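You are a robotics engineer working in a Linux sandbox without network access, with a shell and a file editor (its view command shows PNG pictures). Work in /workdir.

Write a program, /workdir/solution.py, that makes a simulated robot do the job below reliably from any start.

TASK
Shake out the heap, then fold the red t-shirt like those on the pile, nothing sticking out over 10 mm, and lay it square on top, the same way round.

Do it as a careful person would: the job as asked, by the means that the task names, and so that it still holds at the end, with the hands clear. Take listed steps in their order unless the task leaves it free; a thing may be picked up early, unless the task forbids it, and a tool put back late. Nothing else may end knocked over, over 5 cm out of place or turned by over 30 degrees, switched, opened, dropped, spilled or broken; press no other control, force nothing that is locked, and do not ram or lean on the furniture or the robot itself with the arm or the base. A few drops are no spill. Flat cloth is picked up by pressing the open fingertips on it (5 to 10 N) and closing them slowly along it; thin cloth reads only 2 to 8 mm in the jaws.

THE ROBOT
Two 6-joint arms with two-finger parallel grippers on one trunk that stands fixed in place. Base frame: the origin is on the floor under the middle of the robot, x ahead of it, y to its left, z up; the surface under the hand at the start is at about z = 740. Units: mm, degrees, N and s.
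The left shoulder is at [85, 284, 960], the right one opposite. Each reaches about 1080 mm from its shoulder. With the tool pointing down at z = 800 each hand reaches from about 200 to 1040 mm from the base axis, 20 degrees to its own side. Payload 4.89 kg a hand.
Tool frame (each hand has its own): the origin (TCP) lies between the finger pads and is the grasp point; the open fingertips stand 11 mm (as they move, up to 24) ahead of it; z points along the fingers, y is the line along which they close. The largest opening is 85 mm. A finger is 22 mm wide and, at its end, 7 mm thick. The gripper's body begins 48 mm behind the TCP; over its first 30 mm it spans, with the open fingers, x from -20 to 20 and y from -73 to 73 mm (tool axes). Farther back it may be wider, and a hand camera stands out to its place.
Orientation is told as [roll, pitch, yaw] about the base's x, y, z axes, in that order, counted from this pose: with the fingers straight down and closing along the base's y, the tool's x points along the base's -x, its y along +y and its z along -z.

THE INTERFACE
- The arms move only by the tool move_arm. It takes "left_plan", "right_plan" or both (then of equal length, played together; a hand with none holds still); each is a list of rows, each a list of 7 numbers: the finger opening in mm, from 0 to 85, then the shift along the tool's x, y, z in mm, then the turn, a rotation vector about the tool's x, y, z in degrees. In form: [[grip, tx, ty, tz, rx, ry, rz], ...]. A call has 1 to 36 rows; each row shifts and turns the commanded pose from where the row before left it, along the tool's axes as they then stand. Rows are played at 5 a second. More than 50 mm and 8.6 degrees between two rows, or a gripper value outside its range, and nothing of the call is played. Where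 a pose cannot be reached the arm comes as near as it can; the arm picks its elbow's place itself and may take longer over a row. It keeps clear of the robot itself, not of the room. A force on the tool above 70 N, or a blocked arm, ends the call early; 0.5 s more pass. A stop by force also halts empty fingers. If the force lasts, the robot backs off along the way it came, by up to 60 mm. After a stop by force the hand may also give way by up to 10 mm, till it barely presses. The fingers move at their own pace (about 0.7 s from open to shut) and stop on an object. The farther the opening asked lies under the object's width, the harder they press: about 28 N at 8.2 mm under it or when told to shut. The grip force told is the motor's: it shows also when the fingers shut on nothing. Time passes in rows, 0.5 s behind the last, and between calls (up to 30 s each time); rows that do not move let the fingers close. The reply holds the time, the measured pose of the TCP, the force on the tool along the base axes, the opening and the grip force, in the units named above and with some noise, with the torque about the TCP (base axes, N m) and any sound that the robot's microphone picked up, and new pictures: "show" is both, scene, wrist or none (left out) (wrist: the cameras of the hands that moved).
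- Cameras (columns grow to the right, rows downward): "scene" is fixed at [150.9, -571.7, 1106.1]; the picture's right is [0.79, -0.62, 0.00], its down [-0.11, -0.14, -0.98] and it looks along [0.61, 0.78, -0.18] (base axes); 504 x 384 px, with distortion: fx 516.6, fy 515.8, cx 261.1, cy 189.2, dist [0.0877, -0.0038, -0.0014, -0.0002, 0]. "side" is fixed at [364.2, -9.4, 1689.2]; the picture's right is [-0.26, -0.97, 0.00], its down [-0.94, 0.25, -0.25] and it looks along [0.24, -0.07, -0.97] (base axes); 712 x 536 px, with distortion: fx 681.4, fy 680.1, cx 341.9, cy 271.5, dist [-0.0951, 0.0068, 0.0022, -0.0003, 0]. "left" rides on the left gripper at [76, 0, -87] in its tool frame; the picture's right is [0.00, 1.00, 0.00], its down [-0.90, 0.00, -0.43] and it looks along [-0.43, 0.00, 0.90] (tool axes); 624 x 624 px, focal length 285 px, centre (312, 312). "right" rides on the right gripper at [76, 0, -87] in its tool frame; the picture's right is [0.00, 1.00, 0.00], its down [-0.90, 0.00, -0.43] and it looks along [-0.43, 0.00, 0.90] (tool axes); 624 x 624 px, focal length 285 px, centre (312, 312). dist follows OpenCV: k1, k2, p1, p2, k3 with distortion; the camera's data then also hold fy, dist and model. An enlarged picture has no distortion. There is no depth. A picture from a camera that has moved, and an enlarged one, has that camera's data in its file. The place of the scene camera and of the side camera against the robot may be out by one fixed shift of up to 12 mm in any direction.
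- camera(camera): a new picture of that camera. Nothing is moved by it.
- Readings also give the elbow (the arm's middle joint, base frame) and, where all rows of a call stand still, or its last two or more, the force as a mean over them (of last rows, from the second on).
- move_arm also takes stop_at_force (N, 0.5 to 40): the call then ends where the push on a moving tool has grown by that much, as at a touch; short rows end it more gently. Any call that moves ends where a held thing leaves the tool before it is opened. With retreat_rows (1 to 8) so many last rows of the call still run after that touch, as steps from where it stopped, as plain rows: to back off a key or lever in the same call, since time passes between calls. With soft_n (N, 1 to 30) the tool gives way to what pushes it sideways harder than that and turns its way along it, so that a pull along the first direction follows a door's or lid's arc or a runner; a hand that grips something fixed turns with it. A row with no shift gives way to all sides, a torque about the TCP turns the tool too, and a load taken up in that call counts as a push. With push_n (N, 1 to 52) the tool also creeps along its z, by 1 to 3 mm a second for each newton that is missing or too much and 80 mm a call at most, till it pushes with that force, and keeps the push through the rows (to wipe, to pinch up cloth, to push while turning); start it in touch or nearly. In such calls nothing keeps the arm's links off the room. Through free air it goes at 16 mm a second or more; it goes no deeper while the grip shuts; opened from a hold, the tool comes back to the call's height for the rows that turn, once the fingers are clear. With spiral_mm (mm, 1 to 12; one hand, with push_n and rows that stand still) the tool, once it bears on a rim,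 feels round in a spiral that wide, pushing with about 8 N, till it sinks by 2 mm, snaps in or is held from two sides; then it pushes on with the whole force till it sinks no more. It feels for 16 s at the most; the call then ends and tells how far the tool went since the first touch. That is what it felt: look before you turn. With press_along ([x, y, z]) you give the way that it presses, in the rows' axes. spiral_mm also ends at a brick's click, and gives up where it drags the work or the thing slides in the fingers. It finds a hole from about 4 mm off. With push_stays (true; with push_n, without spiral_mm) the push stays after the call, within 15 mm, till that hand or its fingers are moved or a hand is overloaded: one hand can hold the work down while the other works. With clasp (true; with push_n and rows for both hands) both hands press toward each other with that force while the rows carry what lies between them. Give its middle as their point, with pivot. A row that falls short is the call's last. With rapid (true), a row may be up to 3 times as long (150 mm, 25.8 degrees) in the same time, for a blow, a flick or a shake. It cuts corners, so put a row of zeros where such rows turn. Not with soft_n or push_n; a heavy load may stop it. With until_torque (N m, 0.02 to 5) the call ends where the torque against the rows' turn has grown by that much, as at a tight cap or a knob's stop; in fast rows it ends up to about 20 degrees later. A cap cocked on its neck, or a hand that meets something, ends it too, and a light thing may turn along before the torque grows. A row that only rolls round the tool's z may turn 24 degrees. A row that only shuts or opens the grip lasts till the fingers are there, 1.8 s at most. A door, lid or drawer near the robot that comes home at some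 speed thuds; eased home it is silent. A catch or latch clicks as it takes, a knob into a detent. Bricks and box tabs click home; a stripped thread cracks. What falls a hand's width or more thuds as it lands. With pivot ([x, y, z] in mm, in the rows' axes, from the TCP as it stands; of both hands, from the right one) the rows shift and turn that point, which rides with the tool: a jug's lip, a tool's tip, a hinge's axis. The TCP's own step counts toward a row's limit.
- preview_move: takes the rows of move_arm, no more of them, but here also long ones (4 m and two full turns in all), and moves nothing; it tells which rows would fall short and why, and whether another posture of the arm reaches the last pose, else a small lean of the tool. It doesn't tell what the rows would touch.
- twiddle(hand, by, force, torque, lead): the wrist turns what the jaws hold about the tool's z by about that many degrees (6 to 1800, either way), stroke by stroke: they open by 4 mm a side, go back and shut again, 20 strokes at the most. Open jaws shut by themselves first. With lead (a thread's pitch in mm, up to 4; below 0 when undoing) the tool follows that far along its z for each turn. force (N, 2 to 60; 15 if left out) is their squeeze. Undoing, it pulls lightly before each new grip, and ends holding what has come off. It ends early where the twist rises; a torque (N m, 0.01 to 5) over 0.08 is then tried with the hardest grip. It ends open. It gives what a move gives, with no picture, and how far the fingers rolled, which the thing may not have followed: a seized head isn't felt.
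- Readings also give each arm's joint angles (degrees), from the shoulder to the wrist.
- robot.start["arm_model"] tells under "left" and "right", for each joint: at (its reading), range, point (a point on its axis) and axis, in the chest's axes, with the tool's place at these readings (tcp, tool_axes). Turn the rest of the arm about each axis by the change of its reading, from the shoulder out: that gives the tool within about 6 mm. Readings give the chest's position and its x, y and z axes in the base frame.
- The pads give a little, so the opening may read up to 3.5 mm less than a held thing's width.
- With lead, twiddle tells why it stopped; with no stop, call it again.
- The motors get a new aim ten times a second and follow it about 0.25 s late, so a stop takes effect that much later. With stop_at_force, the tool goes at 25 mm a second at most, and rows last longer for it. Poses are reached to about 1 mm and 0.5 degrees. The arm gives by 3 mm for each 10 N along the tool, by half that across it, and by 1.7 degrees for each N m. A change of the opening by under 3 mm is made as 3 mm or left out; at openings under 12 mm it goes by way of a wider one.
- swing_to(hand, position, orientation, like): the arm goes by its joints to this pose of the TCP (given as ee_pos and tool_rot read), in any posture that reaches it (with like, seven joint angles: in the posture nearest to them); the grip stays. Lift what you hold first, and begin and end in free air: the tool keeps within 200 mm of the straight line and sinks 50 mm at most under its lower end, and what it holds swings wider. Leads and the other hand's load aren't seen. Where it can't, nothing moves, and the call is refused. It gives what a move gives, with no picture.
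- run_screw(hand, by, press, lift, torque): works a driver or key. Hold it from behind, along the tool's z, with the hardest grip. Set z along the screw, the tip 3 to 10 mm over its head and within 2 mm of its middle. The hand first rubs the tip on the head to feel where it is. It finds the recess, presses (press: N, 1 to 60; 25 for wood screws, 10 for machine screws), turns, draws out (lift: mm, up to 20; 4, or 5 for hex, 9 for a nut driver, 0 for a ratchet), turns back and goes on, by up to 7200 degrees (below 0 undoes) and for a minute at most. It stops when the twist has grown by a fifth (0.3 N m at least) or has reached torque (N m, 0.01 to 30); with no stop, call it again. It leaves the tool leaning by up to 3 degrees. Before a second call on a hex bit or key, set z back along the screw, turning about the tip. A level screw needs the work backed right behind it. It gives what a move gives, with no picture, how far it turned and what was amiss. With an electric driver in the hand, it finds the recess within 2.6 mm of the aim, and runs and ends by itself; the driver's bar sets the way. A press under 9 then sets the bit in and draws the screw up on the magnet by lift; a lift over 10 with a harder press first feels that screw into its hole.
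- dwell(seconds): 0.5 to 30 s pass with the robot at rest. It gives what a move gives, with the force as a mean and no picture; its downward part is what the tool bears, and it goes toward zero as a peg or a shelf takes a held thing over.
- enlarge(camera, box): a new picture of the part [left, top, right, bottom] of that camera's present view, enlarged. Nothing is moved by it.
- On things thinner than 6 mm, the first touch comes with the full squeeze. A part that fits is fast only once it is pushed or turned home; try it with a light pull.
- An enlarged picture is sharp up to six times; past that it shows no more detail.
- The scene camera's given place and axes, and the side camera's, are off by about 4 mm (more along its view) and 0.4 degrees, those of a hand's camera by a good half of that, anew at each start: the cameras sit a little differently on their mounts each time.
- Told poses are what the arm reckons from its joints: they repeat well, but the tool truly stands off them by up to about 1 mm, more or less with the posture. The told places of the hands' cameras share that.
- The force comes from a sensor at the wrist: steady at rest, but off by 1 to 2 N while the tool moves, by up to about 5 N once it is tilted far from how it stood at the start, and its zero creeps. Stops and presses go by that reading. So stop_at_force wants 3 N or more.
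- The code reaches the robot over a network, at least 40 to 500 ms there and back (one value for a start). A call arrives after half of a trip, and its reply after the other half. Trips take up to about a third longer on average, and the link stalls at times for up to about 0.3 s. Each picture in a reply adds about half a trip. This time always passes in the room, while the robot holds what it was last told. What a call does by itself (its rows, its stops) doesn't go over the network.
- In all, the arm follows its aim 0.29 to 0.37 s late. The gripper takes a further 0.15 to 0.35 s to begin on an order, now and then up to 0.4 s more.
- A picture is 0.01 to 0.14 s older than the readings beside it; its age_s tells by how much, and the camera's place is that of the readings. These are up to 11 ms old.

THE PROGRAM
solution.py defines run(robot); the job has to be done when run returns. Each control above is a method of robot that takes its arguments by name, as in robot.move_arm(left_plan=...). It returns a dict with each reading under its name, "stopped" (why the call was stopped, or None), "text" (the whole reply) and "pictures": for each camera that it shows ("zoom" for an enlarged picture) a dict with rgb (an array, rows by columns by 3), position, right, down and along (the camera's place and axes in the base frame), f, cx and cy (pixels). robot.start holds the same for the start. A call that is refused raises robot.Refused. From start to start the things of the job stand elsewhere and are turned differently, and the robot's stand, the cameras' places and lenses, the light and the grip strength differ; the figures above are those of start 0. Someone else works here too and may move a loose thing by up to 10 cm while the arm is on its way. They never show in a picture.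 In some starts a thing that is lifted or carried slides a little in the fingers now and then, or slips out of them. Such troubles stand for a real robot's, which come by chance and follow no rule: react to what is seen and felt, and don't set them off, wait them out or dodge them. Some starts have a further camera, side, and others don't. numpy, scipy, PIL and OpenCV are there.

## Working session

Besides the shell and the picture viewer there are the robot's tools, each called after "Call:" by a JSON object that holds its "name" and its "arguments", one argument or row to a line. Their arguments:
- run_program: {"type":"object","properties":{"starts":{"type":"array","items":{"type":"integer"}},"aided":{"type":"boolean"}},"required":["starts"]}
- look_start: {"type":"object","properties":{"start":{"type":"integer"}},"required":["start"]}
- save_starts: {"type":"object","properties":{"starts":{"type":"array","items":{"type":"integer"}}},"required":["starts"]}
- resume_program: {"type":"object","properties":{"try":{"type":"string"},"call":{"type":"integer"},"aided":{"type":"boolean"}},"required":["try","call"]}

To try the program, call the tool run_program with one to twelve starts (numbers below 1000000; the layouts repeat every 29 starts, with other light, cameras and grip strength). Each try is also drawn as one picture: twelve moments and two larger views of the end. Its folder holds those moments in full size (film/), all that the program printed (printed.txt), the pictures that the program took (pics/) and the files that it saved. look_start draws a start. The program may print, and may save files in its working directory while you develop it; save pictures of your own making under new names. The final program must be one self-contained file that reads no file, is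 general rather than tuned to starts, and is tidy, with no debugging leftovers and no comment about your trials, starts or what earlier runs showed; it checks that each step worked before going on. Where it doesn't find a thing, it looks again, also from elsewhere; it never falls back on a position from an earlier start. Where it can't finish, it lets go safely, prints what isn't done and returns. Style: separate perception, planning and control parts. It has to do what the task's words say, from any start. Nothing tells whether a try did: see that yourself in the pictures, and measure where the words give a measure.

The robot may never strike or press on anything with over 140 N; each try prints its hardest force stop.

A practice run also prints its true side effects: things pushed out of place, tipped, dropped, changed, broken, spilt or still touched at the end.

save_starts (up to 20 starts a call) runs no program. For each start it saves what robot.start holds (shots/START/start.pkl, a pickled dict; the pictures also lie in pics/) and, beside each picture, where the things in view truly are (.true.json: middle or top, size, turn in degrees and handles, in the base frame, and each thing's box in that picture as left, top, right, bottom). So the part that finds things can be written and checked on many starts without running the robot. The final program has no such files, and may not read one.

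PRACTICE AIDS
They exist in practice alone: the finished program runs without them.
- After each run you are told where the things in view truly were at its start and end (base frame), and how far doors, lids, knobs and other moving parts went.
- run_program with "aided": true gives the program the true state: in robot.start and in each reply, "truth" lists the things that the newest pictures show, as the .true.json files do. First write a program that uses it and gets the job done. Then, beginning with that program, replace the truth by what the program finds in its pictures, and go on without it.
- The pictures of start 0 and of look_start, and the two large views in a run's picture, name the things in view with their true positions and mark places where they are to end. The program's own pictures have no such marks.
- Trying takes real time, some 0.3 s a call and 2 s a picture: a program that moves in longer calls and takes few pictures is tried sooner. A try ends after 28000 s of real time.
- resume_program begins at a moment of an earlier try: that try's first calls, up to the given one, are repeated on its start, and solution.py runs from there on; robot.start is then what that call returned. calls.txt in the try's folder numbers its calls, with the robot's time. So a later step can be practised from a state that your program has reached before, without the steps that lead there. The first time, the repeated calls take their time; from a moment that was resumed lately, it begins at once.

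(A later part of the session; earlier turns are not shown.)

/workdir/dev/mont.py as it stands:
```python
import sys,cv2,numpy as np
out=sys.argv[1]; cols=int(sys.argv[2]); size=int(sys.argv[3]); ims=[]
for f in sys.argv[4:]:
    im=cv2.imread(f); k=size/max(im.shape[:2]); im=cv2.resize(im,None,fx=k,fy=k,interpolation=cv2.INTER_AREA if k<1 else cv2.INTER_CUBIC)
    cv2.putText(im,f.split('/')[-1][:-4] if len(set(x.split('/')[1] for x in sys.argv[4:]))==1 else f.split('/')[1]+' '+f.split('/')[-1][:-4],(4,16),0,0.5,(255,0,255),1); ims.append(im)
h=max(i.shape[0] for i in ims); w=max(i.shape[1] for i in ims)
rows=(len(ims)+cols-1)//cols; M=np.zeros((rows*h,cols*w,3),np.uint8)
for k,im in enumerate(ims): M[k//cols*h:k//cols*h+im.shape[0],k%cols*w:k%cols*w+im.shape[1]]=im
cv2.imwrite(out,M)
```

Call:
{"name": "run_program", "arguments": {
  "starts": [0,9,13,19],
  "aided": true
}}

```text
start 0: the program ran to its end; ended at 21 s after 7 calls; force stops 0; side effects: mended tee is still touched; picture: runs/004_start0/film.png
truly, at the start (base frame, mm): patched red t-shirt middle [722.0, 109.0, 763.0], its own corners (two of the hem, then the upper outer ends) [[643.0, 63.0, 742.0], [728.0, 29.0, 755.0], [802.0, 42.0, 751.0], [658.0, 195.0, 741.0]], the middle of its top edge [835.0, 109.0, 755.0], 24% lying open; short divider middle [545.0, 383.0, 757.0], turned -180.0 degrees; long divider middle [545.0, 418.0, 757.0], turned -180.0 degrees; short divider middle [545.0, 453.0, 757.0], turned -180.0 degrees; divider holder middle [545.0, 453.0, 746.0], turned -90.0 degrees; long divider middle [545.0, 488.0, 757.0], turned -180.0 degrees; folded yellow t-shirt middle [618.0, -203.0, 770.0], turned -73.0 degrees; short divider middle [545.0, 523.0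, 757.0], turned -180.0 degrees; green button tube middle [398.0, 487.0, 762.0], turned -90.0 degrees; folded blue t-shirt middle [621.0, -193.0, 750.0], turned -76.0 degrees; pink chalk shaker middle [332.0, 450.0, 760.0], turned -90.0 degrees; blue darning wool middle [332.0, 525.0, 761.0], turned -90.0 degrees; number four slice middle [605.0, -500.0, 749.0], turned -180.0 degrees
truly, at the end (base frame, mm): patched red t-shirt middle [811.0, 96.0, 775.0], its own corners (two of the hem, then the upper outer ends) [[771.0, -11.0, 753.0], [803.0, 87.0, 741.0], [649.0, 156.0, 746.0], [842.0, 129.0, 815.0]], the middle of its top edge [756.0, 91.0, 742.0], 26% lying open; folded yellow t-shirt middle [618.0, -203.0, 770.0], turned -73.0 degrees; folded blue t-shirt middle [621.0, -193.0, 750.0], turned -76.0 degrees; short divider middle [545.0, 383.0, 757.0], turned -180.0 degrees; long divider middle [545.0, 418.0, 757.0], turned -180.0 degrees
SHIRT {'centre': [722.0, 109.0, 763.0], 'corners': [[646.0, 19.0, 744.0], [805.0, 31.0, 763.0], [838.0, 118.0, 753.0], [649.0, 205.0, 745.0]], 'top_z': 800.0, 'own_corners': [[643.0, 63.0, 742.0], [728.0, 29.0, 755.0], [802.0, 42.0, 751.0], [658.0, 195.0, 741.0]], 'lies_open': 0.24, 'neck': [835.0, 109.0, 755.0]}
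WALL 1798354273.2738538
move 5 {} t 1.8 real 2.0 stop None ('right', [499.7, -350.6, 999.8], [0.2, -0.1, 0.0], 85.3, [0.1, 0.3, 0.3])
move 9 {} t 4.4 real 6.0 stop None ('left', [647.2, 159.9, 775.1], [-0.1, 0.2, -25.0], 40.5, [0.1, -0.2, 0.8])
move 4 {'stop_at_force': 4} t 5.9 real 15.0 stop stopped in row 3 (left hand): the force on the tool changed by as much as was asked; the commanded pose now lies on the row's line, as far along as the tool got ('left', [647.5, 160.0, 766.6], [0.0, 0.1, -25.0], 40.5, [-0.5, -0.2, 2.8])
move 4 {'push_n': 6} t 9.5 real 42.0 stop None ('left', [647.8, 160.2, 768.0], [0.2, -0.5, -24.8], 4.1, [0.5, -0.7, 6.1])
move 21 {} t 14.7 real 50.8 stop None ('left', [623.3, 108.2, 1338.0], [0.1, -0.2, -24.8], 4.1, [0.3, 0.0, -0.4]) ('right', [620.3, -311.1, 1049.7], [70.0, -0.2, -0.2], 85.3, [-1.7, -1.2, -1.3])
SHIRT {'centre': [644.0, 98.0, 1215.0], 'corners': [[580.0, 26.0, 1199.0], [714.0, 56.0, 1168.0], [690.0, 177.0, 1188.0], [603.0, 162.0, 1065.0]], 'top_z': 1327.0, 'own_corners': [[596.0, 42.0, 1153.0], [702.0, 81.0, 1119.0], [612.0, 147.0, 1058.0], [613.0, 127.0, 1299.0]], 'lies_open': 0.13, 'neck': [674.0, 94.0, 1118.0]}
move 21 {} t 20.1 real 49.2 stop None ('left', [848.8, 107.7, 849.4], [0.1, -0.2, -24.8], 4.1, [-0.1, 0.2, 0.2]) ('right', [559.1, -91.1, 1100.1], [20.1, 15.0, 0.1], 85.3, [0.1, -0.9, -0.5])
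SHIRT {'centre': [811.0, 96.0, 775.0], 'corners': [[646.0, 167.0, 747.0], [825.0, -25.0, 747.0], [890.0, 85.0, 802.0], [806.0, 191.0, 748.0]], 'top_z': 839.0, 'own_corners': [[771.0, -11.0, 753.0], [803.0, 87.0, 741.0], [649.0, 156.0, 746.0], [842.0, 129.0, 815.0]], 'lies_open': 0.26, 'neck': [756.0, 91.0, 742.0]}
WALL 1798354443.0772333

start 9: the program ran to its end; ended at 28 s after 9 calls; force stops 0; side effects: mended tee is still touched; picture: runs/004_start9/film.png
truly, at the start (base frame, mm): patched red t-shirt middle [677.0, 174.0, 763.0], its own corners (two of the hem, then the upper outer ends) [[599.0, 127.0, 742.0], [685.0, 94.0, 755.0], [758.0, 108.0, 751.0], [612.0, 259.0, 741.0]], the middle of its top edge [790.0, 176.0, 755.0], 24% lying open; short divider middle [545.0, 483.0, 757.0], turned -180.0 degrees; long divider middle [545.0, 518.0, 757.0], turned -180.0 degrees; folded yellow t-shirt middle [617.0, -132.0, 770.0], turned -73.0 degrees; short divider middle [545.0, 553.0, 757.0], turned -180.0 degrees; divider holder middle [545.0, 553.0, 746.0], turned -90.0 degrees; folded blue t-shirt middle [620.0, -122.0, 750.0], turned -76.0 degrees; long divider middle [545.0, 588.0, 757.0], turned -180.0 degrees; short divider middle [545.0, 623.0, 757.0], turned -180.0 degrees; green button tube middle [398.0, 587.0, 762.0], turned -90.0 degrees; pink chalk shaker middle [332.0, 550.0, 760.0], turned -90.0 degrees; blue darning wool middle [332.0, 625.0, 761.0], turned -90.0 degrees
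truly, at the end (base frame, mm): patched red t-shirt middle [779.0, 188.0, 771.0], its own corners (two of the hem, then the upper outer ends) [[718.0, 100.0, 749.0], [760.0, 161.0, 741.0], [653.0, 251.0, 741.0], [832.0, 180.0, 840.0]], the middle of its top edge [673.0, 216.0, 763.0], 26% lying open; folded yellow t-shirt middle [617.0, -132.0, 770.0], turned -73.0 degrees; folded blue t-shirt middle [620.0, -122.0, 750.0], turned -76.0 degrees; short divider middle [545.0, 483.0, 757.0], turned -180.0 degrees
SHIRT {'centre': [677.0, 174.0, 763.0], 'corners': [[603.0, 269.0, 745.0], [609.0, 70.0, 754.0], [762.0, 98.0, 764.0], [780.0, 200.0, 743.0]], 'top_z': 800.0, 'own_corners': [[599.0, 127.0, 742.0], [685.0, 94.0, 755.0], [758.0, 108.0, 751.0], [612.0, 259.0, 741.0]], 'lies_open': 0.24, 'neck': [790.0, 176.0, 755.0]}
WALL 1798354274.406136
move 8 {} t 2.4 real 2.6 stop None ('right', [499.7, -349.8, 999.8], [0.3, -0.1, 0.0], 85.1, [0.3, 0.7, 0.1])
move 11 {} t 5.4 real 7.9 stop None ('left', [600.8, 224.1, 774.6], [0.1, 0.0, 65.9], 39.6, [-0.5, -0.4, 1.5])
move 4 {'stop_at_force': 4} t 6.8 real 13.7 stop stopped in row 3 (left hand): the force on the tool changed by as much as was asked; the commanded pose now lies on the row's line, as far along as the tool got ('left', [601.3, 223.6, 772.0], [-0.1, 0.1, 65.9], 39.6, [-0.8, -0.6, 3.5])
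move 4 {'push_n': 6} t 14.7 real 77.0 stop None ('left', [601.3, 223.6, 772.1], [-0.3, -0.1, 65.9], 3.6, [0.4, -0.1, 5.7])
move 21 {} t 19.9 real 48.4 stop None ('left', [623.9, 173.9, 1337.8], [-0.1, 0.0, 65.9], 3.6, [0.5, -0.4, -0.6]) ('right', [620.4, -246.0, 1050.3], [70.0, 0.1, 0.2], 85.1, [1.3, -0.2, -2.1])
SHIRT {'centre': [626.0, 179.0, 1207.0], 'corners': [[557.0, 121.0, 1271.0], [633.0, 78.0, 1176.0], [682.0, 263.0, 1195.0], [613.0, 272.0, 1135.0]], 'top_z': 1325.0, 'own_corners': [[606.0, 95.0, 1136.0], [687.0, 153.0, 1116.0], [614.0, 246.0, 1059.0], [594.0, 190.0, 1309.0]], 'lies_open': 0.15, 'neck': [615.0, 199.0, 1103.0]}
move 11 {'rapid': True} t 21.8 real 13.5 stop None ('left', [623.7, 174.2, 1364.1], [-0.1, 0.0, 65.9], 3.6, [-0.1, -0.7, -0.2])
SHIRT {'centre': [625.0, 180.0, 1233.0], 'corners': [[557.0, 122.0, 1298.0], [632.0, 80.0, 1202.0], [679.0, 265.0, 1222.0], [608.0, 272.0, 1162.0]], 'top_z': 1352.0, 'own_corners': [[604.0, 97.0, 1162.0], [687.0, 155.0, 1142.0], [611.0, 247.0, 1086.0], [594.0, 190.0, 1336.0]], 'lies_open': 0.15, 'neck': [614.0, 200.0, 1130.0]}
move 21 {} t 27.3 real 48.1 stop None ('left', [849.1, 174.0, 850.2], [0.1, 0.1, 65.9], 3.6, [0.1, -0.1, 0.6]) ('right', [560.3, -25.5, 1099.7], [20.2, 14.6, -0.1], 85.1, [-0.2, -0.2, -0.6])
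SHIRT {'centre': [779.0, 188.0, 771.0], 'corners': [[639.0, 260.0, 742.0], [749.0, 85.0, 748.0], [854.0, 151.0, 796.0], [812.0, 272.0, 741.0]], 'top_z': 841.0, 'own_corners': [[718.0, 100.0, 749.0], [760.0, 161.0, 741.0], [653.0, 251.0, 741.0], [832.0, 180.0, 839.0]], 'lies_open': 0.26, 'neck': [673.0, 216.0, 763.0]}
WALL 1798354495.024008

start 13: the program ran to its end; ended at 24 s after 7 calls; force stops 0; side effects: mended tee is still touched; picture: runs/004_start13/film.png
truly, at the start (base frame, mm): patched red t-shirt middle [723.0, 85.0, 763.0], its own corners (two of the hem, then the upper outer ends) [[632.0, 82.0, 742.0], [691.0, 11.0, 755.0], [762.0, -12.0, 751.0], [708.0, 191.0, 741.0]], the middle of its top edge [823.0, 32.0, 755.0], 24% lying open; folded yellow t-shirt middle [610.0, -224.0, 770.0], turned -85.0 degrees; folded blue t-shirt middle [616.0, -217.0, 750.0], turned -88.0 degrees; short divider middle [595.0, 333.0, 757.0], turned -180.0 degrees; long divider middle [595.0, 368.0, 757.0], turned -180.0 degrees; short divider middle [595.0, 403.0, 757.0], turned -180.0 degrees; divider holder middle [595.0, 403.0, 746.0], turned -90.0 degrees; long divider middle [595.0, 438.0, 757.0], turned -180.0 degrees; green button tube middle [448.0, 437.0, 762.0], turned -90.0 degrees; short divider middle [595.0, 473.0, 757.0], turned -180.0 degrees; pink chalk shaker middle [382.0, 400.0, 760.0], turned -90.0 degrees; blue darning wool middle [382.0, 475.0, 761.0], turned -90.0 degrees
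truly, at the end (base frame, mm): patched red t-shirt middle [718.0, 123.0, 767.0], its own corners (two of the hem, then the upper outer ends) [[845.0, 104.0, 829.0], [714.0, 115.0, 775.0], [667.0, 126.0, 741.0], [597.0, 176.0, 768.0]], the middle of its top edge [617.0, 94.0, 742.0], 28% lying open; folded yellow t-shirt middle [610.0, -224.0, 770.0], turned -85.0 degrees; short divider middle [595.0, 333.0, 757.0], turned -180.0 degrees; folded blue t-shirt middle [616.0, -217.0, 750.0], turned -88.0 degrees; long divider middle [595.0, 368.0, 757.0], turned -180.0 degrees; short divider middle [595.0, 403.0, 757.0], turned -180.0 degrees; divider holder middle [595.0, 403.0, 746.0], turned -90.0 degrees; long divider middle [595.0, 438.0, 757.0], turned -180.0 degrees
SHIRT {'centre': [723.0, 85.0, 763.0], 'corners': [[613.0, 28.0, 754.0], [760.0, -23.0, 764.0], [826.0, 57.0, 743.0], [705.0, 204.0, 745.0]], 'top_z': 800.0, 'own_corners': [[632.0, 82.0, 742.0], [691.0, 11.0, 755.0], [762.0, -12.0, 751.0], [708.0, 191.0, 741.0]], 'lies_open': 0.24, 'neck': [823.0, 32.0, 755.0]}
WALL 1798354274.133105
move 5 {} t 1.8 real 2.3 stop None ('right', [499.7, -349.9, 999.9], [0.2, -0.1, -0.1], 85.1, [-0.7, 0.4, 0.9])
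move 10 {} t 4.5 real 6.4 stop None ('left', [629.5, 51.0, 775.7], [0.2, -0.2, 61.6], 40.5, [-0.3, -0.3, -0.2])
move 4 {'stop_at_force': 4} t 5.8 real 12.5 stop stopped in row 3 (left hand): the force on the tool changed by as much as was asked; the commanded pose now lies on the row's line, as far along as the tool got ('left', [629.1, 51.3, 769.0], [0.1, -0.2, 61.6], 40.5, [-0.3, 0.8, 1.5])
move 4 {'push_n': 6} t 13.2 real 79.1 stop None ('left', [629.4, 51.2, 769.8], [-0.1, 0.2, 61.5], 4.4, [0.9, -0.6, 5.9])
move 21 {} t 18.4 real 49.6 stop None ('left', [618.1, 84.2, 1334.8], [-0.3, 0.2, 61.6], 3.9, [-0.2, 0.2, -0.8]) ('right', [619.8, -335.1, 1050.0], [69.9, -0.2, 0.1], 85.1, [1.1, -2.4, 3.9])
SHIRT {'centre': [629.0, 108.0, 1124.0], 'corners': [[595.0, 59.0, 1304.0], [664.0, 44.0, 1011.0], [691.0, 156.0, 959.0], [547.0, 157.0, 1041.0]], 'top_z': 1325.0, 'own_corners': [[615.0, 101.0, 1314.0], [591.0, 102.0, 1126.0], [664.0, 125.0, 947.0], [549.0, 145.0, 1032.0]], 'lies_open': 0.12, 'neck': [641.0, 89.0, 984.0]}
move 21 {} t 23.5 real 47.7 stop None ('left', [849.8, 87.0, 850.6], [0.2, 0.3, 61.6], 3.9, [-0.5, 0.1, 0.1]) ('right', [559.4, -114.6, 1101.3], [20.4, 14.9, -0.1], 85.1, [0.9, -0.2, 1.7])
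SHIRT {'centre': [718.0, 123.0, 767.0], 'corners': [[601.0, 186.0, 763.0], [629.0, 43.0, 758.0], [853.0, 68.0, 811.0], [853.0, 130.0, 816.0]], 'top_z': 841.0, 'own_corners': [[845.0, 104.0, 829.0], [714.0, 115.0, 775.0], [667.0, 126.0, 741.0], [597.0, 177.0, 768.0]], 'lies_open': 0.28, 'neck': [617.0, 94.0, 742.0]}
WALL 1798354476.2081096

start 19: the program ran to its end; ended at 21 s after 9 calls; force stops 0; side effects: mended tee is still touched; picture: runs/004_start19/film.png
truly, at the start (base frame, mm): patched red t-shirt middle [670.0, 78.0, 763.0], its own corners (two of the hem, then the upper outer ends) [[584.0, 47.0, 742.0], [661.0, -2.0, 755.0], [736.0, -2.0, 751.0], [622.0, 174.0, 741.0]], the middle of its top edge [780.0, 58.0, 755.0], 24% lying open; long divider middle [495.0, 368.0, 757.0], turned -180.0 degrees; short divider middle [495.0, 333.0, 757.0], turned -180.0 degrees; short divider middle [495.0, 403.0, 757.0], turned -180.0 degrees; long divider middle [495.0, 438.0, 757.0], turned -180.0 degrees; divider holder middle [495.0, 403.0, 746.0], turned -90.0 degrees; folded yellow t-shirt middle [729.0, -192.0, 770.0], turned -111.0 degrees; short divider middle [495.0, 473.0, 757.0], turned -180.0 degrees; folded blue t-shirt middle [732.0, -189.0, 750.0], turned -114.0 degrees; leaflet middle [749.0, 625.0, 873.0], turned -90.0 degrees; green button tube middle [348.0, 437.0, 762.0], turned -90.0 degrees; pink chalk shaker middle [282.0, 400.0, 760.0], turned -90.0 degrees
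truly, at the end (base frame, mm): patched red t-shirt middle [705.0, 118.0, 767.0], its own corners (two of the hem, then the upper outer ends) [[842.0, 94.0, 829.0], [712.0, 94.0, 783.0], [654.0, 112.0, 741.0], [583.0, 173.0, 771.0]], the middle of its top edge [592.0, 117.0, 742.0], 27% lying open; folded blue t-shirt middle [732.0, -189.0, 750.0], turned -114.0 degrees; folded yellow t-shirt middle [729.0, -192.0, 770.0], turned -111.0 degrees; short divider middle [495.0, 333.0, 757.0], turned -180.0 degrees
SHIRT {'centre': [670.0, 78.0, 763.0], 'corners': [[615.0, 186.0, 745.0], [583.0, -11.0, 754.0], [738.0, -13.0, 763.0], [775.0, 84.0, 743.0]], 'top_z': 800.0, 'own_corners': [[584.0, 47.0, 742.0], [661.0, -2.0, 755.0], [736.0, -2.0, 751.0], [622.0, 174.0, 741.0]], 'lies_open': 0.24, 'neck': [780.0, 58.0, 755.0]}
WALL 1798354273.108434
move 5 {} t 1.8 real 1.7 stop None ('right', [499.3, -350.1, 999.7], [0.2, 0.0, 0.0], 85.1, [0.1, -0.5, 0.3])
move 12 {} t 5.1 real 6.7 stop None ('left', [590.6, 17.6, 774.4], [-0.2, 0.0, 79.8], 40.1, [0.2, 0.6, 0.5])
move 4 {'stop_at_force': 4} t 6.5 real 14.1 stop stopped in row 3 (left hand): the force on the tool changed by as much as was asked; the commanded pose now lies on the row's line, as far along as the tool got ('left', [591.3, 17.2, 768.4], [-0.4, -0.1, 79.8], 40.1, [-0.1, 0.7, 3.4])
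move 4 {'push_n': 6} t 9.8 real 31.9 stop None ('left', [591.6, 17.1, 770.0], [-0.1, 0.2, 79.7], 3.6, [0.3, 0.7, 6.0])
move 21 {} t 14.3 real 47.6 stop None ('left', [618.0, 75.2, 1330.3], [-0.1, 0.2, 79.7], 3.6, [-0.3, 0.3, -1.1]) ('right', [620.2, -342.1, 1050.1], [69.9, 0.1, 0.1], 85.1, [0.7, -0.7, 1.8])
SHIRT {'centre': [626.0, 105.0, 1122.0], 'corners': [[525.0, 140.0, 1041.0], [583.0, 60.0, 1245.0], [689.0, 68.0, 1108.0], [690.0, 160.0, 968.0]], 'top_z': 1321.0, 'own_corners': [[610.0, 91.0, 1308.0], [578.0, 99.0, 1126.0], [682.0, 119.0, 948.0], [532.0, 131.0, 1031.0]], 'lies_open': 0.13, 'neck': [634.0, 103.0, 981.0]}
move 11 {'rapid': True} t 15.6 real 8.1 stop None ('left', [617.6, 75.5, 1332.1], [-0.4, 0.1, 79.7], 3.6, [-0.3, 0.5, -0.4])
SHIRT {'centre': [626.0, 103.0, 1123.0], 'corners': [[521.0, 126.0, 1042.0], [526.0, 105.0, 1066.0], [690.0, 68.0, 1110.0], [688.0, 158.0, 969.0]], 'top_z': 1322.0, 'own_corners': [[610.0, 91.0, 1310.0], [577.0, 95.0, 1127.0], [681.0, 117.0, 949.0], [530.0, 117.0, 1033.0]], 'lies_open': 0.13, 'neck': [634.0, 99.0, 982.0]}
move 21 {} t 20.9 real 47.6 stop None ('left', [849.8, 78.6, 848.9], [-0.3, 0.0, 79.7], 3.6, [0.1, 0.5, 0.3]) ('right', [560.1, -122.1, 1100.1], [20.2, 14.7, -0.3], 85.1, [-0.1, 1.2, 1.3])
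SHIRT {'centre': [706.0, 118.0, 767.0], 'corners': [[564.0, 170.0, 755.0], [607.0, 45.0, 748.0], [853.0, 54.0, 821.0], [853.0, 115.0, 827.0]], 'top_z': 840.0, 'own_corners': [[842.0, 94.0, 828.0], [712.0, 94.0, 783.0], [654.0, 112.0, 741.0], [583.0, 173.0, 771.0]], 'lies_open': 0.27, 'neck': [592.0, 117.0, 742.0]}
WALL 1798354438.2355769
```

```bash
cd /workdir; ls runs; for d in runs/00[4-9]*; do echo $d; cat $d/printed.txt | cut -c1-330; done
```

```text
003_start0
004_start0
004_start13
004_start19
004_start9
runs/004_start0
SHIRT {'centre': [722.0, 109.0, 763.0], 'corners': [[646.0, 19.0, 744.0], [805.0, 31.0, 763.0], [838.0, 118.0, 753.0], [649.0, 205.0, 745.0]], 'top_z': 800.0, 'own_corners': [[643.0, 63.0, 742.0], [728.0, 29.0, 755.0], [802.0, 42.0, 751.0], [658.0, 195.0, 741.0]], 'lies_open': 0.24, 'neck': [835.0, 109.0, 755.0]}
WALL 1798354273.2738538
move 5 {} t 1.8 real 2.0 stop None ('right', [499.7, -350.6, 999.8], [0.2, -0.1, 0.0], 85.3, [0.1, 0.3, 0.3])
move 9 {} t 4.4 real 6.0 stop None ('left', [647.2, 159.9, 775.1], [-0.1, 0.2, -25.0], 40.5, [0.1, -0.2, 0.8])
move 4 {'stop_at_force': 4} t 5.9 real 15.0 stop stopped in row 3 (left hand): the force on the tool changed by as much as was asked; the commanded pose now lies on the row's line, as far along as the tool got ('left', [647.5, 160.0, 766.6], [0.0, 0.1, -25.0], 40.5, [-0.5, -0.2, 2.8])
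move 4 {'push_n': 6} t 9.5 real 42.0 stop None ('left', [647.8, 160.2, 768.0], [0.2, -0.5, -24.8], 4.1, [0.5, -0.7, 6.1])
move 21 {} t 14.7 real 50.8 stop None ('left', [623.3, 108.2, 1338.0], [0.1, -0.2, -24.8], 4.1, [0.3, 0.0, -0.4]) ('right', [620.3, -311.1, 1049.7], [70.0, -0.2, -0.2], 85.3, [-1.7, -1.2, -1.3])
SHIRT {'centre': [644.0, 98.0, 1215.0], 'corners': [[580.0, 26.0, 1199.0], [714.0, 56.0, 1168.0], [690.0, 177.0, 1188.0], [603.0, 162.0, 1065.0]], 'top_z': 1327.0, 'own_corners': [[596.0, 42.0, 1153.0], [702.0, 81.0, 1119.0], [612.0, 147.0, 1058.0], [613.0, 127.0, 1299.0]], 'lies_open': 0.13, 'neck': [674.0, 94.0, 1118.0]}
move 21 {} t 20.1 real 49.2 stop None ('left', [848.8, 107.7, 849.4], [0.1, -0.2, -24.8], 4.1, [-0.1, 0.2, 0.2]) ('right', [559.1, -91.1, 1100.1], [20.1, 15.0, 0.1], 85.3, [0.1, -0.9, -0.5])
SHIRT {'centre': [811.0, 96.0, 775.0], 'corners': [[646.0, 167.0, 747.0], [825.0, -25.0, 747.0], [890.0, 85.0, 802.0], [806.0, 191.0, 748.0]], 'top_z': 839.0, 'own_corners': [[771.0, -11.0, 753.0], [803.0, 87.0, 741.0], [649.0, 156.0, 746.0], [842.0, 129.0, 815.0]], 'lies_open': 0.26, 'neck': [756.0, 91.0, 742.0]}
WALL 1798354443.0772333
runs/004_start13
SHIRT {'centre': [723.0, 85.0, 763.0], 'corners': [[613.0, 28.0, 754.0], [760.0, -23.0, 764.0], [826.0, 57.0, 743.0], [705.0, 204.0, 745.0]], 'top_z': 800.0, 'own_corners': [[632.0, 82.0, 742.0], [691.0, 11.0, 755.0], [762.0, -12.0, 751.0], [708.0, 191.0, 741.0]], 'lies_open': 0.24, 'neck': [823.0, 32.0, 755.0]}
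WALL 1798354274.133105
move 5 {} t 1.8 real 2.3 stop None ('right', [499.7, -349.9, 999.9], [0.2, -0.1, -0.1], 85.1, [-0.7, 0.4, 0.9])
move 10 {} t 4.5 real 6.4 stop None ('left', [629.5, 51.0, 775.7], [0.2, -0.2, 61.6], 40.5, [-0.3, -0.3, -0.2])
move 4 {'stop_at_force': 4} t 5.8 real 12.5 stop stopped in row 3 (left hand): the force on the tool changed by as much as was asked; the commanded pose now lies on the row's line, as far along as the tool got ('left', [629.1, 51.3, 769.0], [0.1, -0.2, 61.6], 40.5, [-0.3, 0.8, 1.5])
move 4 {'push_n': 6} t 13.2 real 79.1 stop None ('left', [629.4, 51.2, 769.8], [-0.1, 0.2, 61.5], 4.4, [0.9, -0.6, 5.9])
move 21 {} t 18.4 real 49.6 stop None ('left', [618.1, 84.2, 1334.8], [-0.3, 0.2, 61.6], 3.9, [-0.2, 0.2, -0.8]) ('right', [619.8, -335.1, 1050.0], [69.9, -0.2, 0.1], 85.1, [1.1, -2.4, 3.9])
SHIRT {'centre': [629.0, 108.0, 1124.0], 'corners': [[595.0, 59.0, 1304.0], [664.0, 44.0, 1011.0], [691.0, 156.0, 959.0], [547.0, 157.0, 1041.0]], 'top_z': 1325.0, 'own_corners': [[615.0, 101.0, 1314.0], [591.0, 102.0, 1126.0], [664.0, 125.0, 947.0], [549.0, 145.0, 1032.0]], 'lies_open': 0.12, 'neck': [641.0, 89.0, 984.0]}
move 21 {} t 23.5 real 47.7 stop None ('left', [849.8, 87.0, 850.6], [0.2, 0.3, 61.6], 3.9, [-0.5, 0.1, 0.1]) ('right', [559.4, -114.6, 1101.3], [20.4, 14.9, -0.1], 85.1, [0.9, -0.2, 1.7])
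SHIRT {'centre': [718.0, 123.0, 767.0], 'corners': [[601.0, 186.0, 763.0], [629.0, 43.0, 758.0], [853.0, 68.0, 811.0], [853.0, 130.0, 816.0]], 'top_z': 841.0, 'own_corners': [[845.0, 104.0, 829.0], [714.0, 115.0, 775.0], [667.0, 126.0, 741.0], [597.0, 177.0, 768.0]], 'lies_open': 0.28, 'neck': [617.0, 94.0, 742.0]}
WALL 1798354476.2081096
runs/004_start19
SHIRT {'centre': [670.0, 78.0, 763.0], 'corners': [[615.0, 186.0, 745.0], [583.0, -11.0, 754.0], [738.0, -13.0, 763.0], [775.0, 84.0, 743.0]], 'top_z': 800.0, 'own_corners': [[584.0, 47.0, 742.0], [661.0, -2.0, 755.0], [736.0, -2.0, 751.0], [622.0, 174.0, 741.0]], 'lies_open': 0.24, 'neck': [780.0, 58.0, 755.0]}
WALL 1798354273.108434
move 5 {} t 1.8 real 1.7 stop None ('right', [499.3, -350.1, 999.7], [0.2, 0.0, 0.0], 85.1, [0.1, -0.5, 0.3])
move 12 {} t 5.1 real 6.7 stop None ('left', [590.6, 17.6, 774.4], [-0.2, 0.0, 79.8], 40.1, [0.2, 0.6, 0.5])
move 4 {'stop_at_force': 4} t 6.5 real 14.1 stop stopped in row 3 (left hand): the force on the tool changed by as much as was asked; the commanded pose now lies on the row's line, as far along as the tool got ('left', [591.3, 17.2, 768.4], [-0.4, -0.1, 79.8], 40.1, [-0.1, 0.7, 3.4])
move 4 {'push_n': 6} t 9.8 real 31.9 stop None ('left', [591.6, 17.1, 770.0], [-0.1, 0.2, 79.7], 3.6, [0.3, 0.7, 6.0])
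move 21 {} t 14.3 real 47.6 stop None ('left', [618.0, 75.2, 1330.3], [-0.1, 0.2, 79.7], 3.6, [-0.3, 0.3, -1.1]) ('right', [620.2, -342.1, 1050.1], [69.9, 0.1, 0.1], 85.1, [0.7, -0.7, 1.8])
SHIRT {'centre': [626.0, 105.0, 1122.0], 'corners': [[525.0, 140.0, 1041.0], [583.0, 60.0, 1245.0], [689.0, 68.0, 1108.0], [690.0, 160.0, 968.0]], 'top_z': 1321.0, 'own_corners': [[610.0, 91.0, 1308.0], [578.0, 99.0, 1126.0], [682.0, 119.0, 948.0], [532.0, 131.0, 1031.0]], 'lies_open': 0.13, 'neck': [634.0, 103.0, 981.0]}
move 11 {'rapid': True} t 15.6 real 8.1 stop None ('left', [617.6, 75.5, 1332.1], [-0.4, 0.1, 79.7], 3.6, [-0.3, 0.5, -0.4])
SHIRT {'centre': [626.0, 103.0, 1123.0], 'corners': [[521.0, 126.0, 1042.0], [526.0, 105.0, 1066.0], [690.0, 68.0, 1110.0], [688.0, 158.0, 969.0]], 'top_z': 1322.0, 'own_corners': [[610.0, 91.0, 1310.0], [577.0, 95.0, 1127.0], [681.0, 117.0, 949.0], [530.0, 117.0, 1033.0]], 'lies_open': 0.13, 'neck': [634.0, 99.0, 982.0]}
move 21 {} t 20.9 real 47.6 stop None ('left', [849.8, 78.6, 848.9], [-0.3, 0.0, 79.7], 3.6, [0.1, 0.5, 0.3]) ('right', [560.1, -122.1, 1100.1], [20.2, 14.7, -0.3], 85.1, [-0.1, 1.2, 1.3])
SHIRT {'centre': [706.0, 118.0, 767.0], 'corners': [[564.0, 170.0, 755.0], [607.0, 45.0, 748.0], [853.0, 54.0, 821.0], [853.0, 115.0, 827.0]], 'top_z': 840.0, 'own_corners': [[842.0, 94.0, 828.0], [712.0, 94.0, 783.0], [654.0, 112.0, 741.0], [583.0, 173.0, 771.0]], 'lies_open': 0.27, 'neck': [592.0, 117.0, 742.0]}
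WALL 1798354438.2355769
runs/004_start9
SHIRT {'centre': [677.0, 174.0, 763.0], 'corners': [[603.0, 269.0, 745.0], [609.0, 70.0, 754.0], [762.0, 98.0, 764.0], [780.0, 200.0, 743.0]], 'top_z': 800.0, 'own_corners': [[599.0, 127.0, 742.0], [685.0, 94.0, 755.0], [758.0, 108.0, 751.0], [612.0, 259.0, 741.0]], 'lies_open': 0.24, 'neck': [790.0, 176.0, 755.0]}
WALL 1798354274.406136
move 8 {} t 2.4 real 2.6 stop None ('right', [499.7, -349.8, 999.8], [0.3, -0.1, 0.0], 85.1, [0.3, 0.7, 0.1])
move 11 {} t 5.4 real 7.9 stop None ('left', [600.8, 224.1, 774.6], [0.1, 0.0, 65.9], 39.6, [-0.5, -0.4, 1.5])
move 4 {'stop_at_force': 4} t 6.8 real 13.7 stop stopped in row 3 (left hand): the force on the tool changed by as much as was asked; the commanded pose now lies on the row's line, as far along as the tool got ('left', [601.3, 223.6, 772.0], [-0.1, 0.1, 65.9], 39.6, [-0.8, -0.6, 3.5])
move 4 {'push_n': 6} t 14.7 real 77.0 stop None ('left', [601.3, 223.6, 772.1], [-0.3, -0.1, 65.9], 3.6, [0.4, -0.1, 5.7])
move 21 {} t 19.9 real 48.4 stop None ('left', [623.9, 173.9, 1337.8], [-0.1, 0.0, 65.9], 3.6, [0.5, -0.4, -0.6]) ('right', [620.4, -246.0, 1050.3], [70.0, 0.1, 0.2], 85.1, [1.3, -0.2, -2.1])
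SHIRT {'centre': [626.0, 179.0, 1207.0], 'corners': [[557.0, 121.0, 1271.0], [633.0, 78.0, 1176.0], [682.0, 263.0, 1195.0], [613.0, 272.0, 1135.0]], 'top_z': 1325.0, 'own_corners': [[606.0, 95.0, 1136.0], [687.0, 153.0, 1116.0], [614.0, 246.0, 1059.0], [594.0, 190.0, 1309.0]], 'lies_open': 0.15, 'neck': [615.0, 199.0, 1103.0]}
move 11 {'rapid': True} t 21.8 real 13.5 stop None ('left', [623.7, 174.2, 1364.1], [-0.1, 0.0, 65.9], 3.6, [-0.1, -0.7, -0.2])
SHIRT {'centre': [625.0, 180.0, 1233.0], 'corners': [[557.0, 122.0, 1298.0], [632.0, 80.0, 1202.0], [679.0, 265.0, 1222.0], [608.0, 272.0, 1162.0]], 'top_z': 1352.0, 'own_corners': [[604.0, 97.0, 1162.0], [687.0, 155.0, 1142.0], [611.0, 247.0, 1086.0], [594.0, 190.0, 1336.0]], 'lies_open': 0.15, 'neck': [614.0, 200.0, 1130.0]}
move 21 {} t 27.3 real 48.1 stop None ('left', [849.1, 174.0, 850.2], [0.1, 0.1, 65.9], 3.6, [0.1, -0.1, 0.6]) ('right', [560.3, -25.5, 1099.7], [20.2, 14.6, -0.1], 85.1, [-0.2, -0.2, -0.6])
SHIRT {'centre': [779.0, 188.0, 771.0], 'corners': [[639.0, 260.0, 742.0], [749.0, 85.0, 748.0], [854.0, 151.0, 796.0], [812.0, 272.0, 741.0]], 'top_z': 841.0, 'own_corners': [[718.0, 100.0, 749.0], [760.0, 161.0, 741.0], [653.0, 251.0, 741.0], [832.0, 180.0, 839.0]], 'lies_open': 0.26, 'neck': [673.0, 216.0, 763.0]}
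WALL 1798354495.024008
```

```bash
cd /workdir; ls runs/004_start9/pics | grep png | tr '\n' ' '; a=runs/004_start0/pics; b=runs/004_start13/pics; python3 dev/mont.py dev/a.png 4 420 $a/004_left.png $a/005_right.png $a/006_right.png $a/007_side.png $b/004_left.png $b/005_right.png $b/006_right.png $b/007_side.png $a/003_left.png $b/003_left.png $b/005_scene.png $b/006_scene.png
```

```text
000_left.png 000_right.png 000_scene.png 000_side.png 004_left.png 005_left.png 007_left.png 007_right.png 007_scene.png 009_right.png 010_left.png 010_right.png 010_scene.png 011_side.png [ WARN:0@0.016] global loadsave.cpp:275 findDecoder imread_('runs/004_start0/pics/004_left.png'): can't open/read file: check file path/integrity
Traceback (most recent call last):
  File "/workdir/dev/mont.py", line 4, in <module>
    im=cv2.imread(f); k=size/max(im.shape[:2]); im=cv2.resize(im,None,fx=k,fy=k,interpolation=cv2.INTER_AREA if k<1 else cv2.INTER_CUBIC)
                                 ^^^^^^^^
AttributeError: 'NoneType' object has no attribute 'shape'
```

View /workdir/dev/a.png

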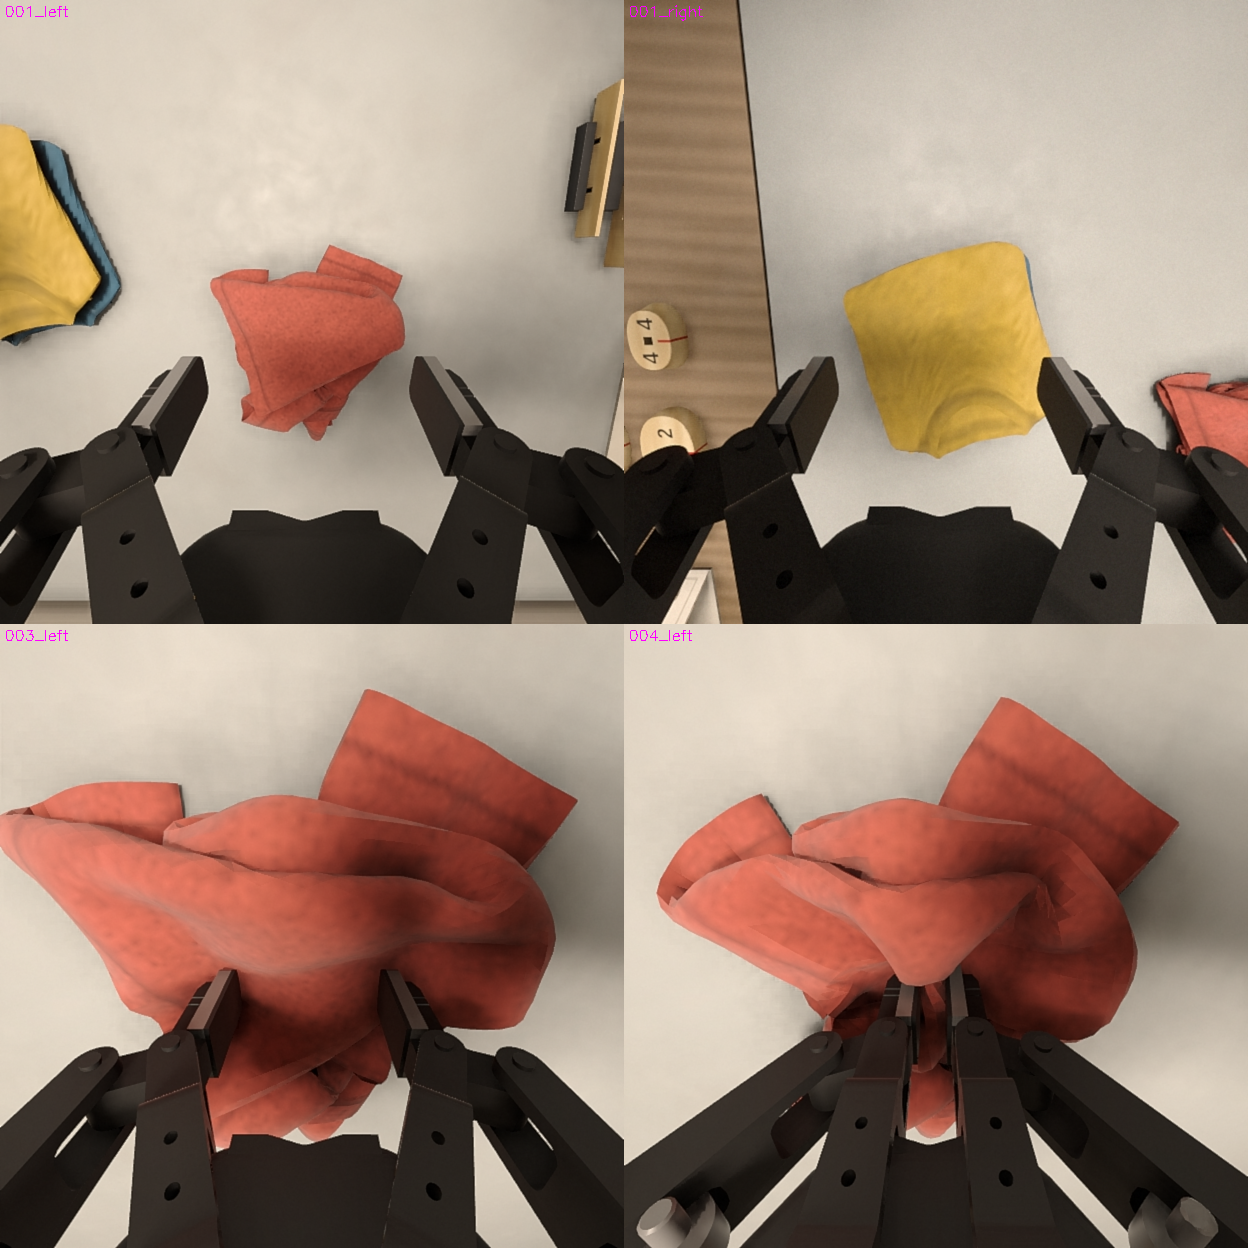

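```bash
cd /workdir; rm dev/a.png; ls runs/004_start0/pics | grep png | tr '\n' ' '; cat runs/004_start0/calls.txt runs/004_start9/calls.txt;  a=runs/004_start0/pics; b=runs/004_start13/pics; python3 dev/mont.py dev/a.png 5 330 $(ls $a/*.png | grep -v 000_ | grep -v scene| tail -7)  $(ls $b/*.png | grep -v 000_ | tail -9 | grep -v 00[78]_left)
```

```text
000_left.png 000_right.png 000_scene.png 000_side.png 003_left.png 005_left.png 006_left.png 006_right.png 006_scene.png 007_left.png 007_right.png 007_scene.png 008_side.png 1 1.8 s move_arm
2 4.4 s move_arm
3 5.9 s move_arm
4 9.5 s move_arm
5 14.7 s move_arm
6 20.1 s move_arm
7 20.6 s camera
1 2.4 s move_arm
2 5.4 s move_arm
3 6.8 s move_arm
4 14.7 s move_arm
5 19.9 s move_arm
6 21.8 s move_arm
7 22.0 s camera
8 27.3 s move_arm
9 27.9 s camera
```

View /workdir/dev/a.png

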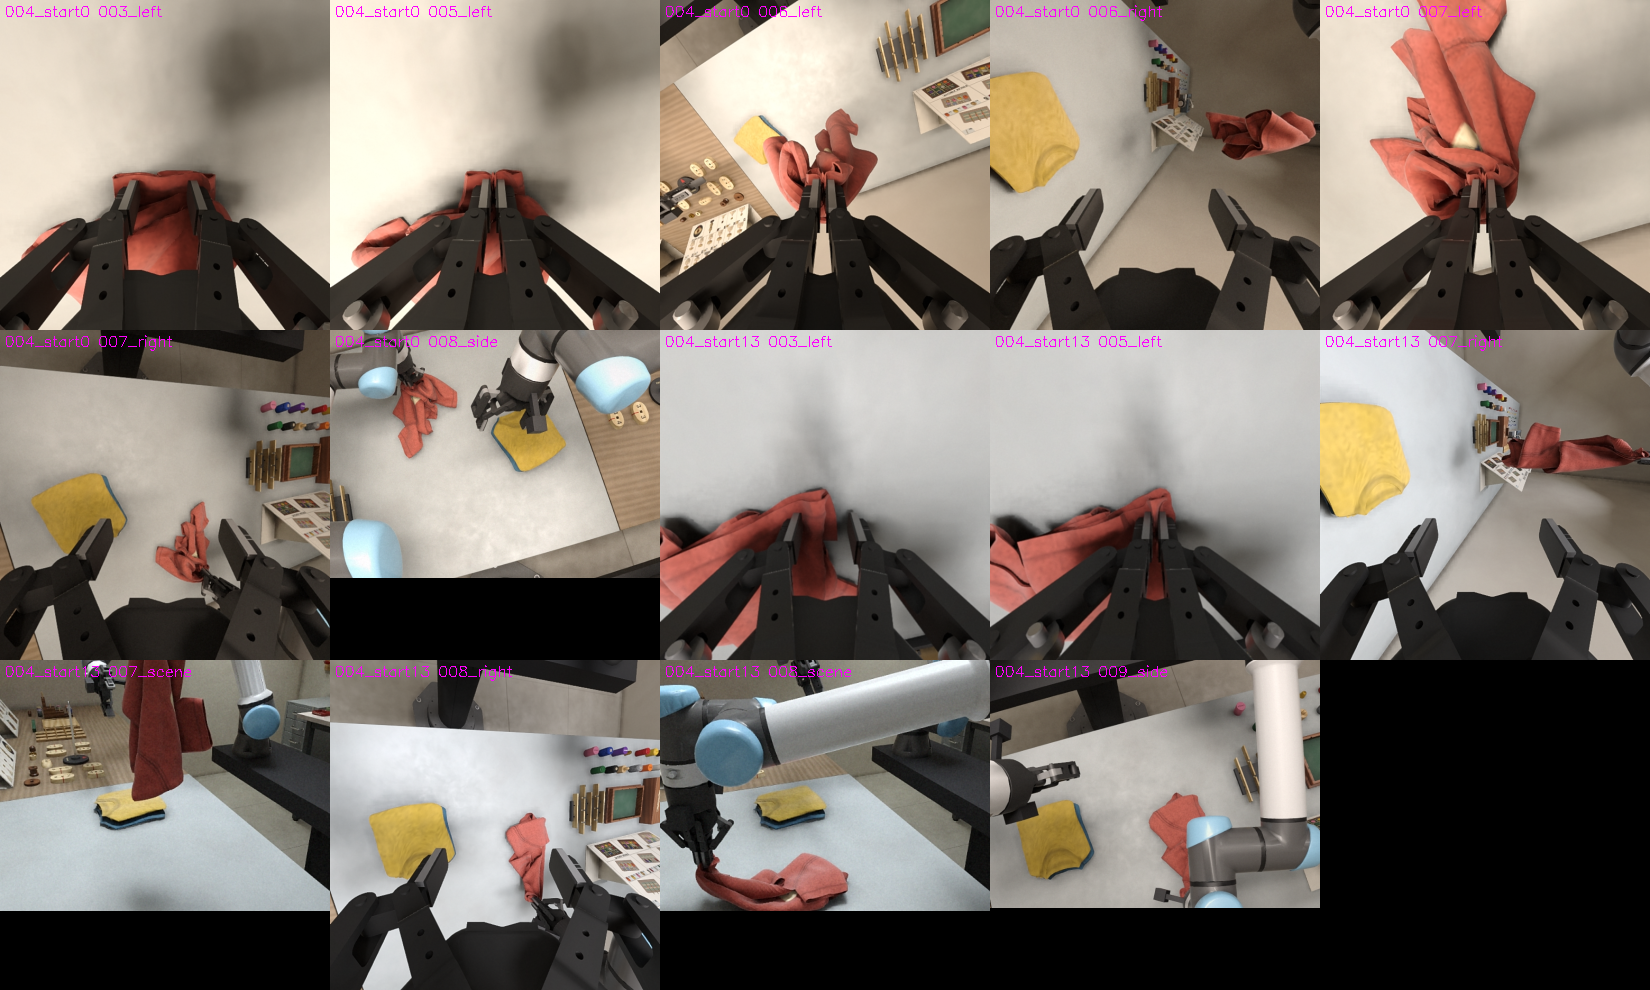

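```bash
cd /workdir; cat > dev/crop.py <<'E'
import sys,cv2,numpy as np
# crop around the red thing
out=sys.argv[1]; cols=int(sys.argv[2]); size=int(sys.argv[3]); ims=[]
for f in sys.argv[4:]:
    im=cv2.imread(f); b,g,r=[im[...,i].astype(float) for i in range(3)]
    m=((r>1.55*g)&(r>1.55*b)&(r>35)&(g<1.5*b+10)).astype('u1'); m=cv2.morphologyEx(m,cv2.MORPH_OPEN,np.ones((3,3)))
    n,l,st,_=cv2.connectedComponentsWithStats(cv2.dilate(m,np.ones((9,9))))
    if n>1:
        x,y,w,h,_=st[1+np.argmax(st[1:,4])]; s=max(w,h)*1.12; cx,cy=x+w/2,y+h/2
    else: s=max(im.shape); cx,cy=im.shape[1]/2,im.shape[0]/2
    k=size/s; im=cv2.warpAffine(im,np.array([[k,0,size/2-k*cx],[0,k,size/2-k*cy]]),(size,size),flags=cv2.INTER_CUBIC)
    cv2.putText(im,f.split('/')[1]+' '+f.split('/')[-1][:-4],(4,16),0,0.5,(255,0,255),1); ims.append(im)
rows=(len(ims)+cols-1)//cols; M=np.zeros((rows*size,cols*size,3),np.uint8)
for k,im in enumerate(ims): M[k//cols*size:(k//cols+1)*size,k%cols*size:(k%cols+1)*size]=im
cv2.imwrite(out,M)
E
a=runs/004_start0/pics; b=runs/004_start13/pics; c=runs/004_start9/pics; d=runs/004_start19/pics; ls $d | grep png | tr '\n' ' '; python3 dev/crop.py dev/a.png 3 480 $a/006_right.png $a/006_scene.png $c/009_right.png $b/007_right.png $b/008_right.png $(ls $d/*right.png | tail -2 | head -1)
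```

```text
000_left.png 000_right.png 000_scene.png 000_side.png 004_left.png 005_left.png 006_left.png 006_right.png 006_scene.png 008_right.png 009_left.png 009_right.png 009_scene.png 010_side.png 
```

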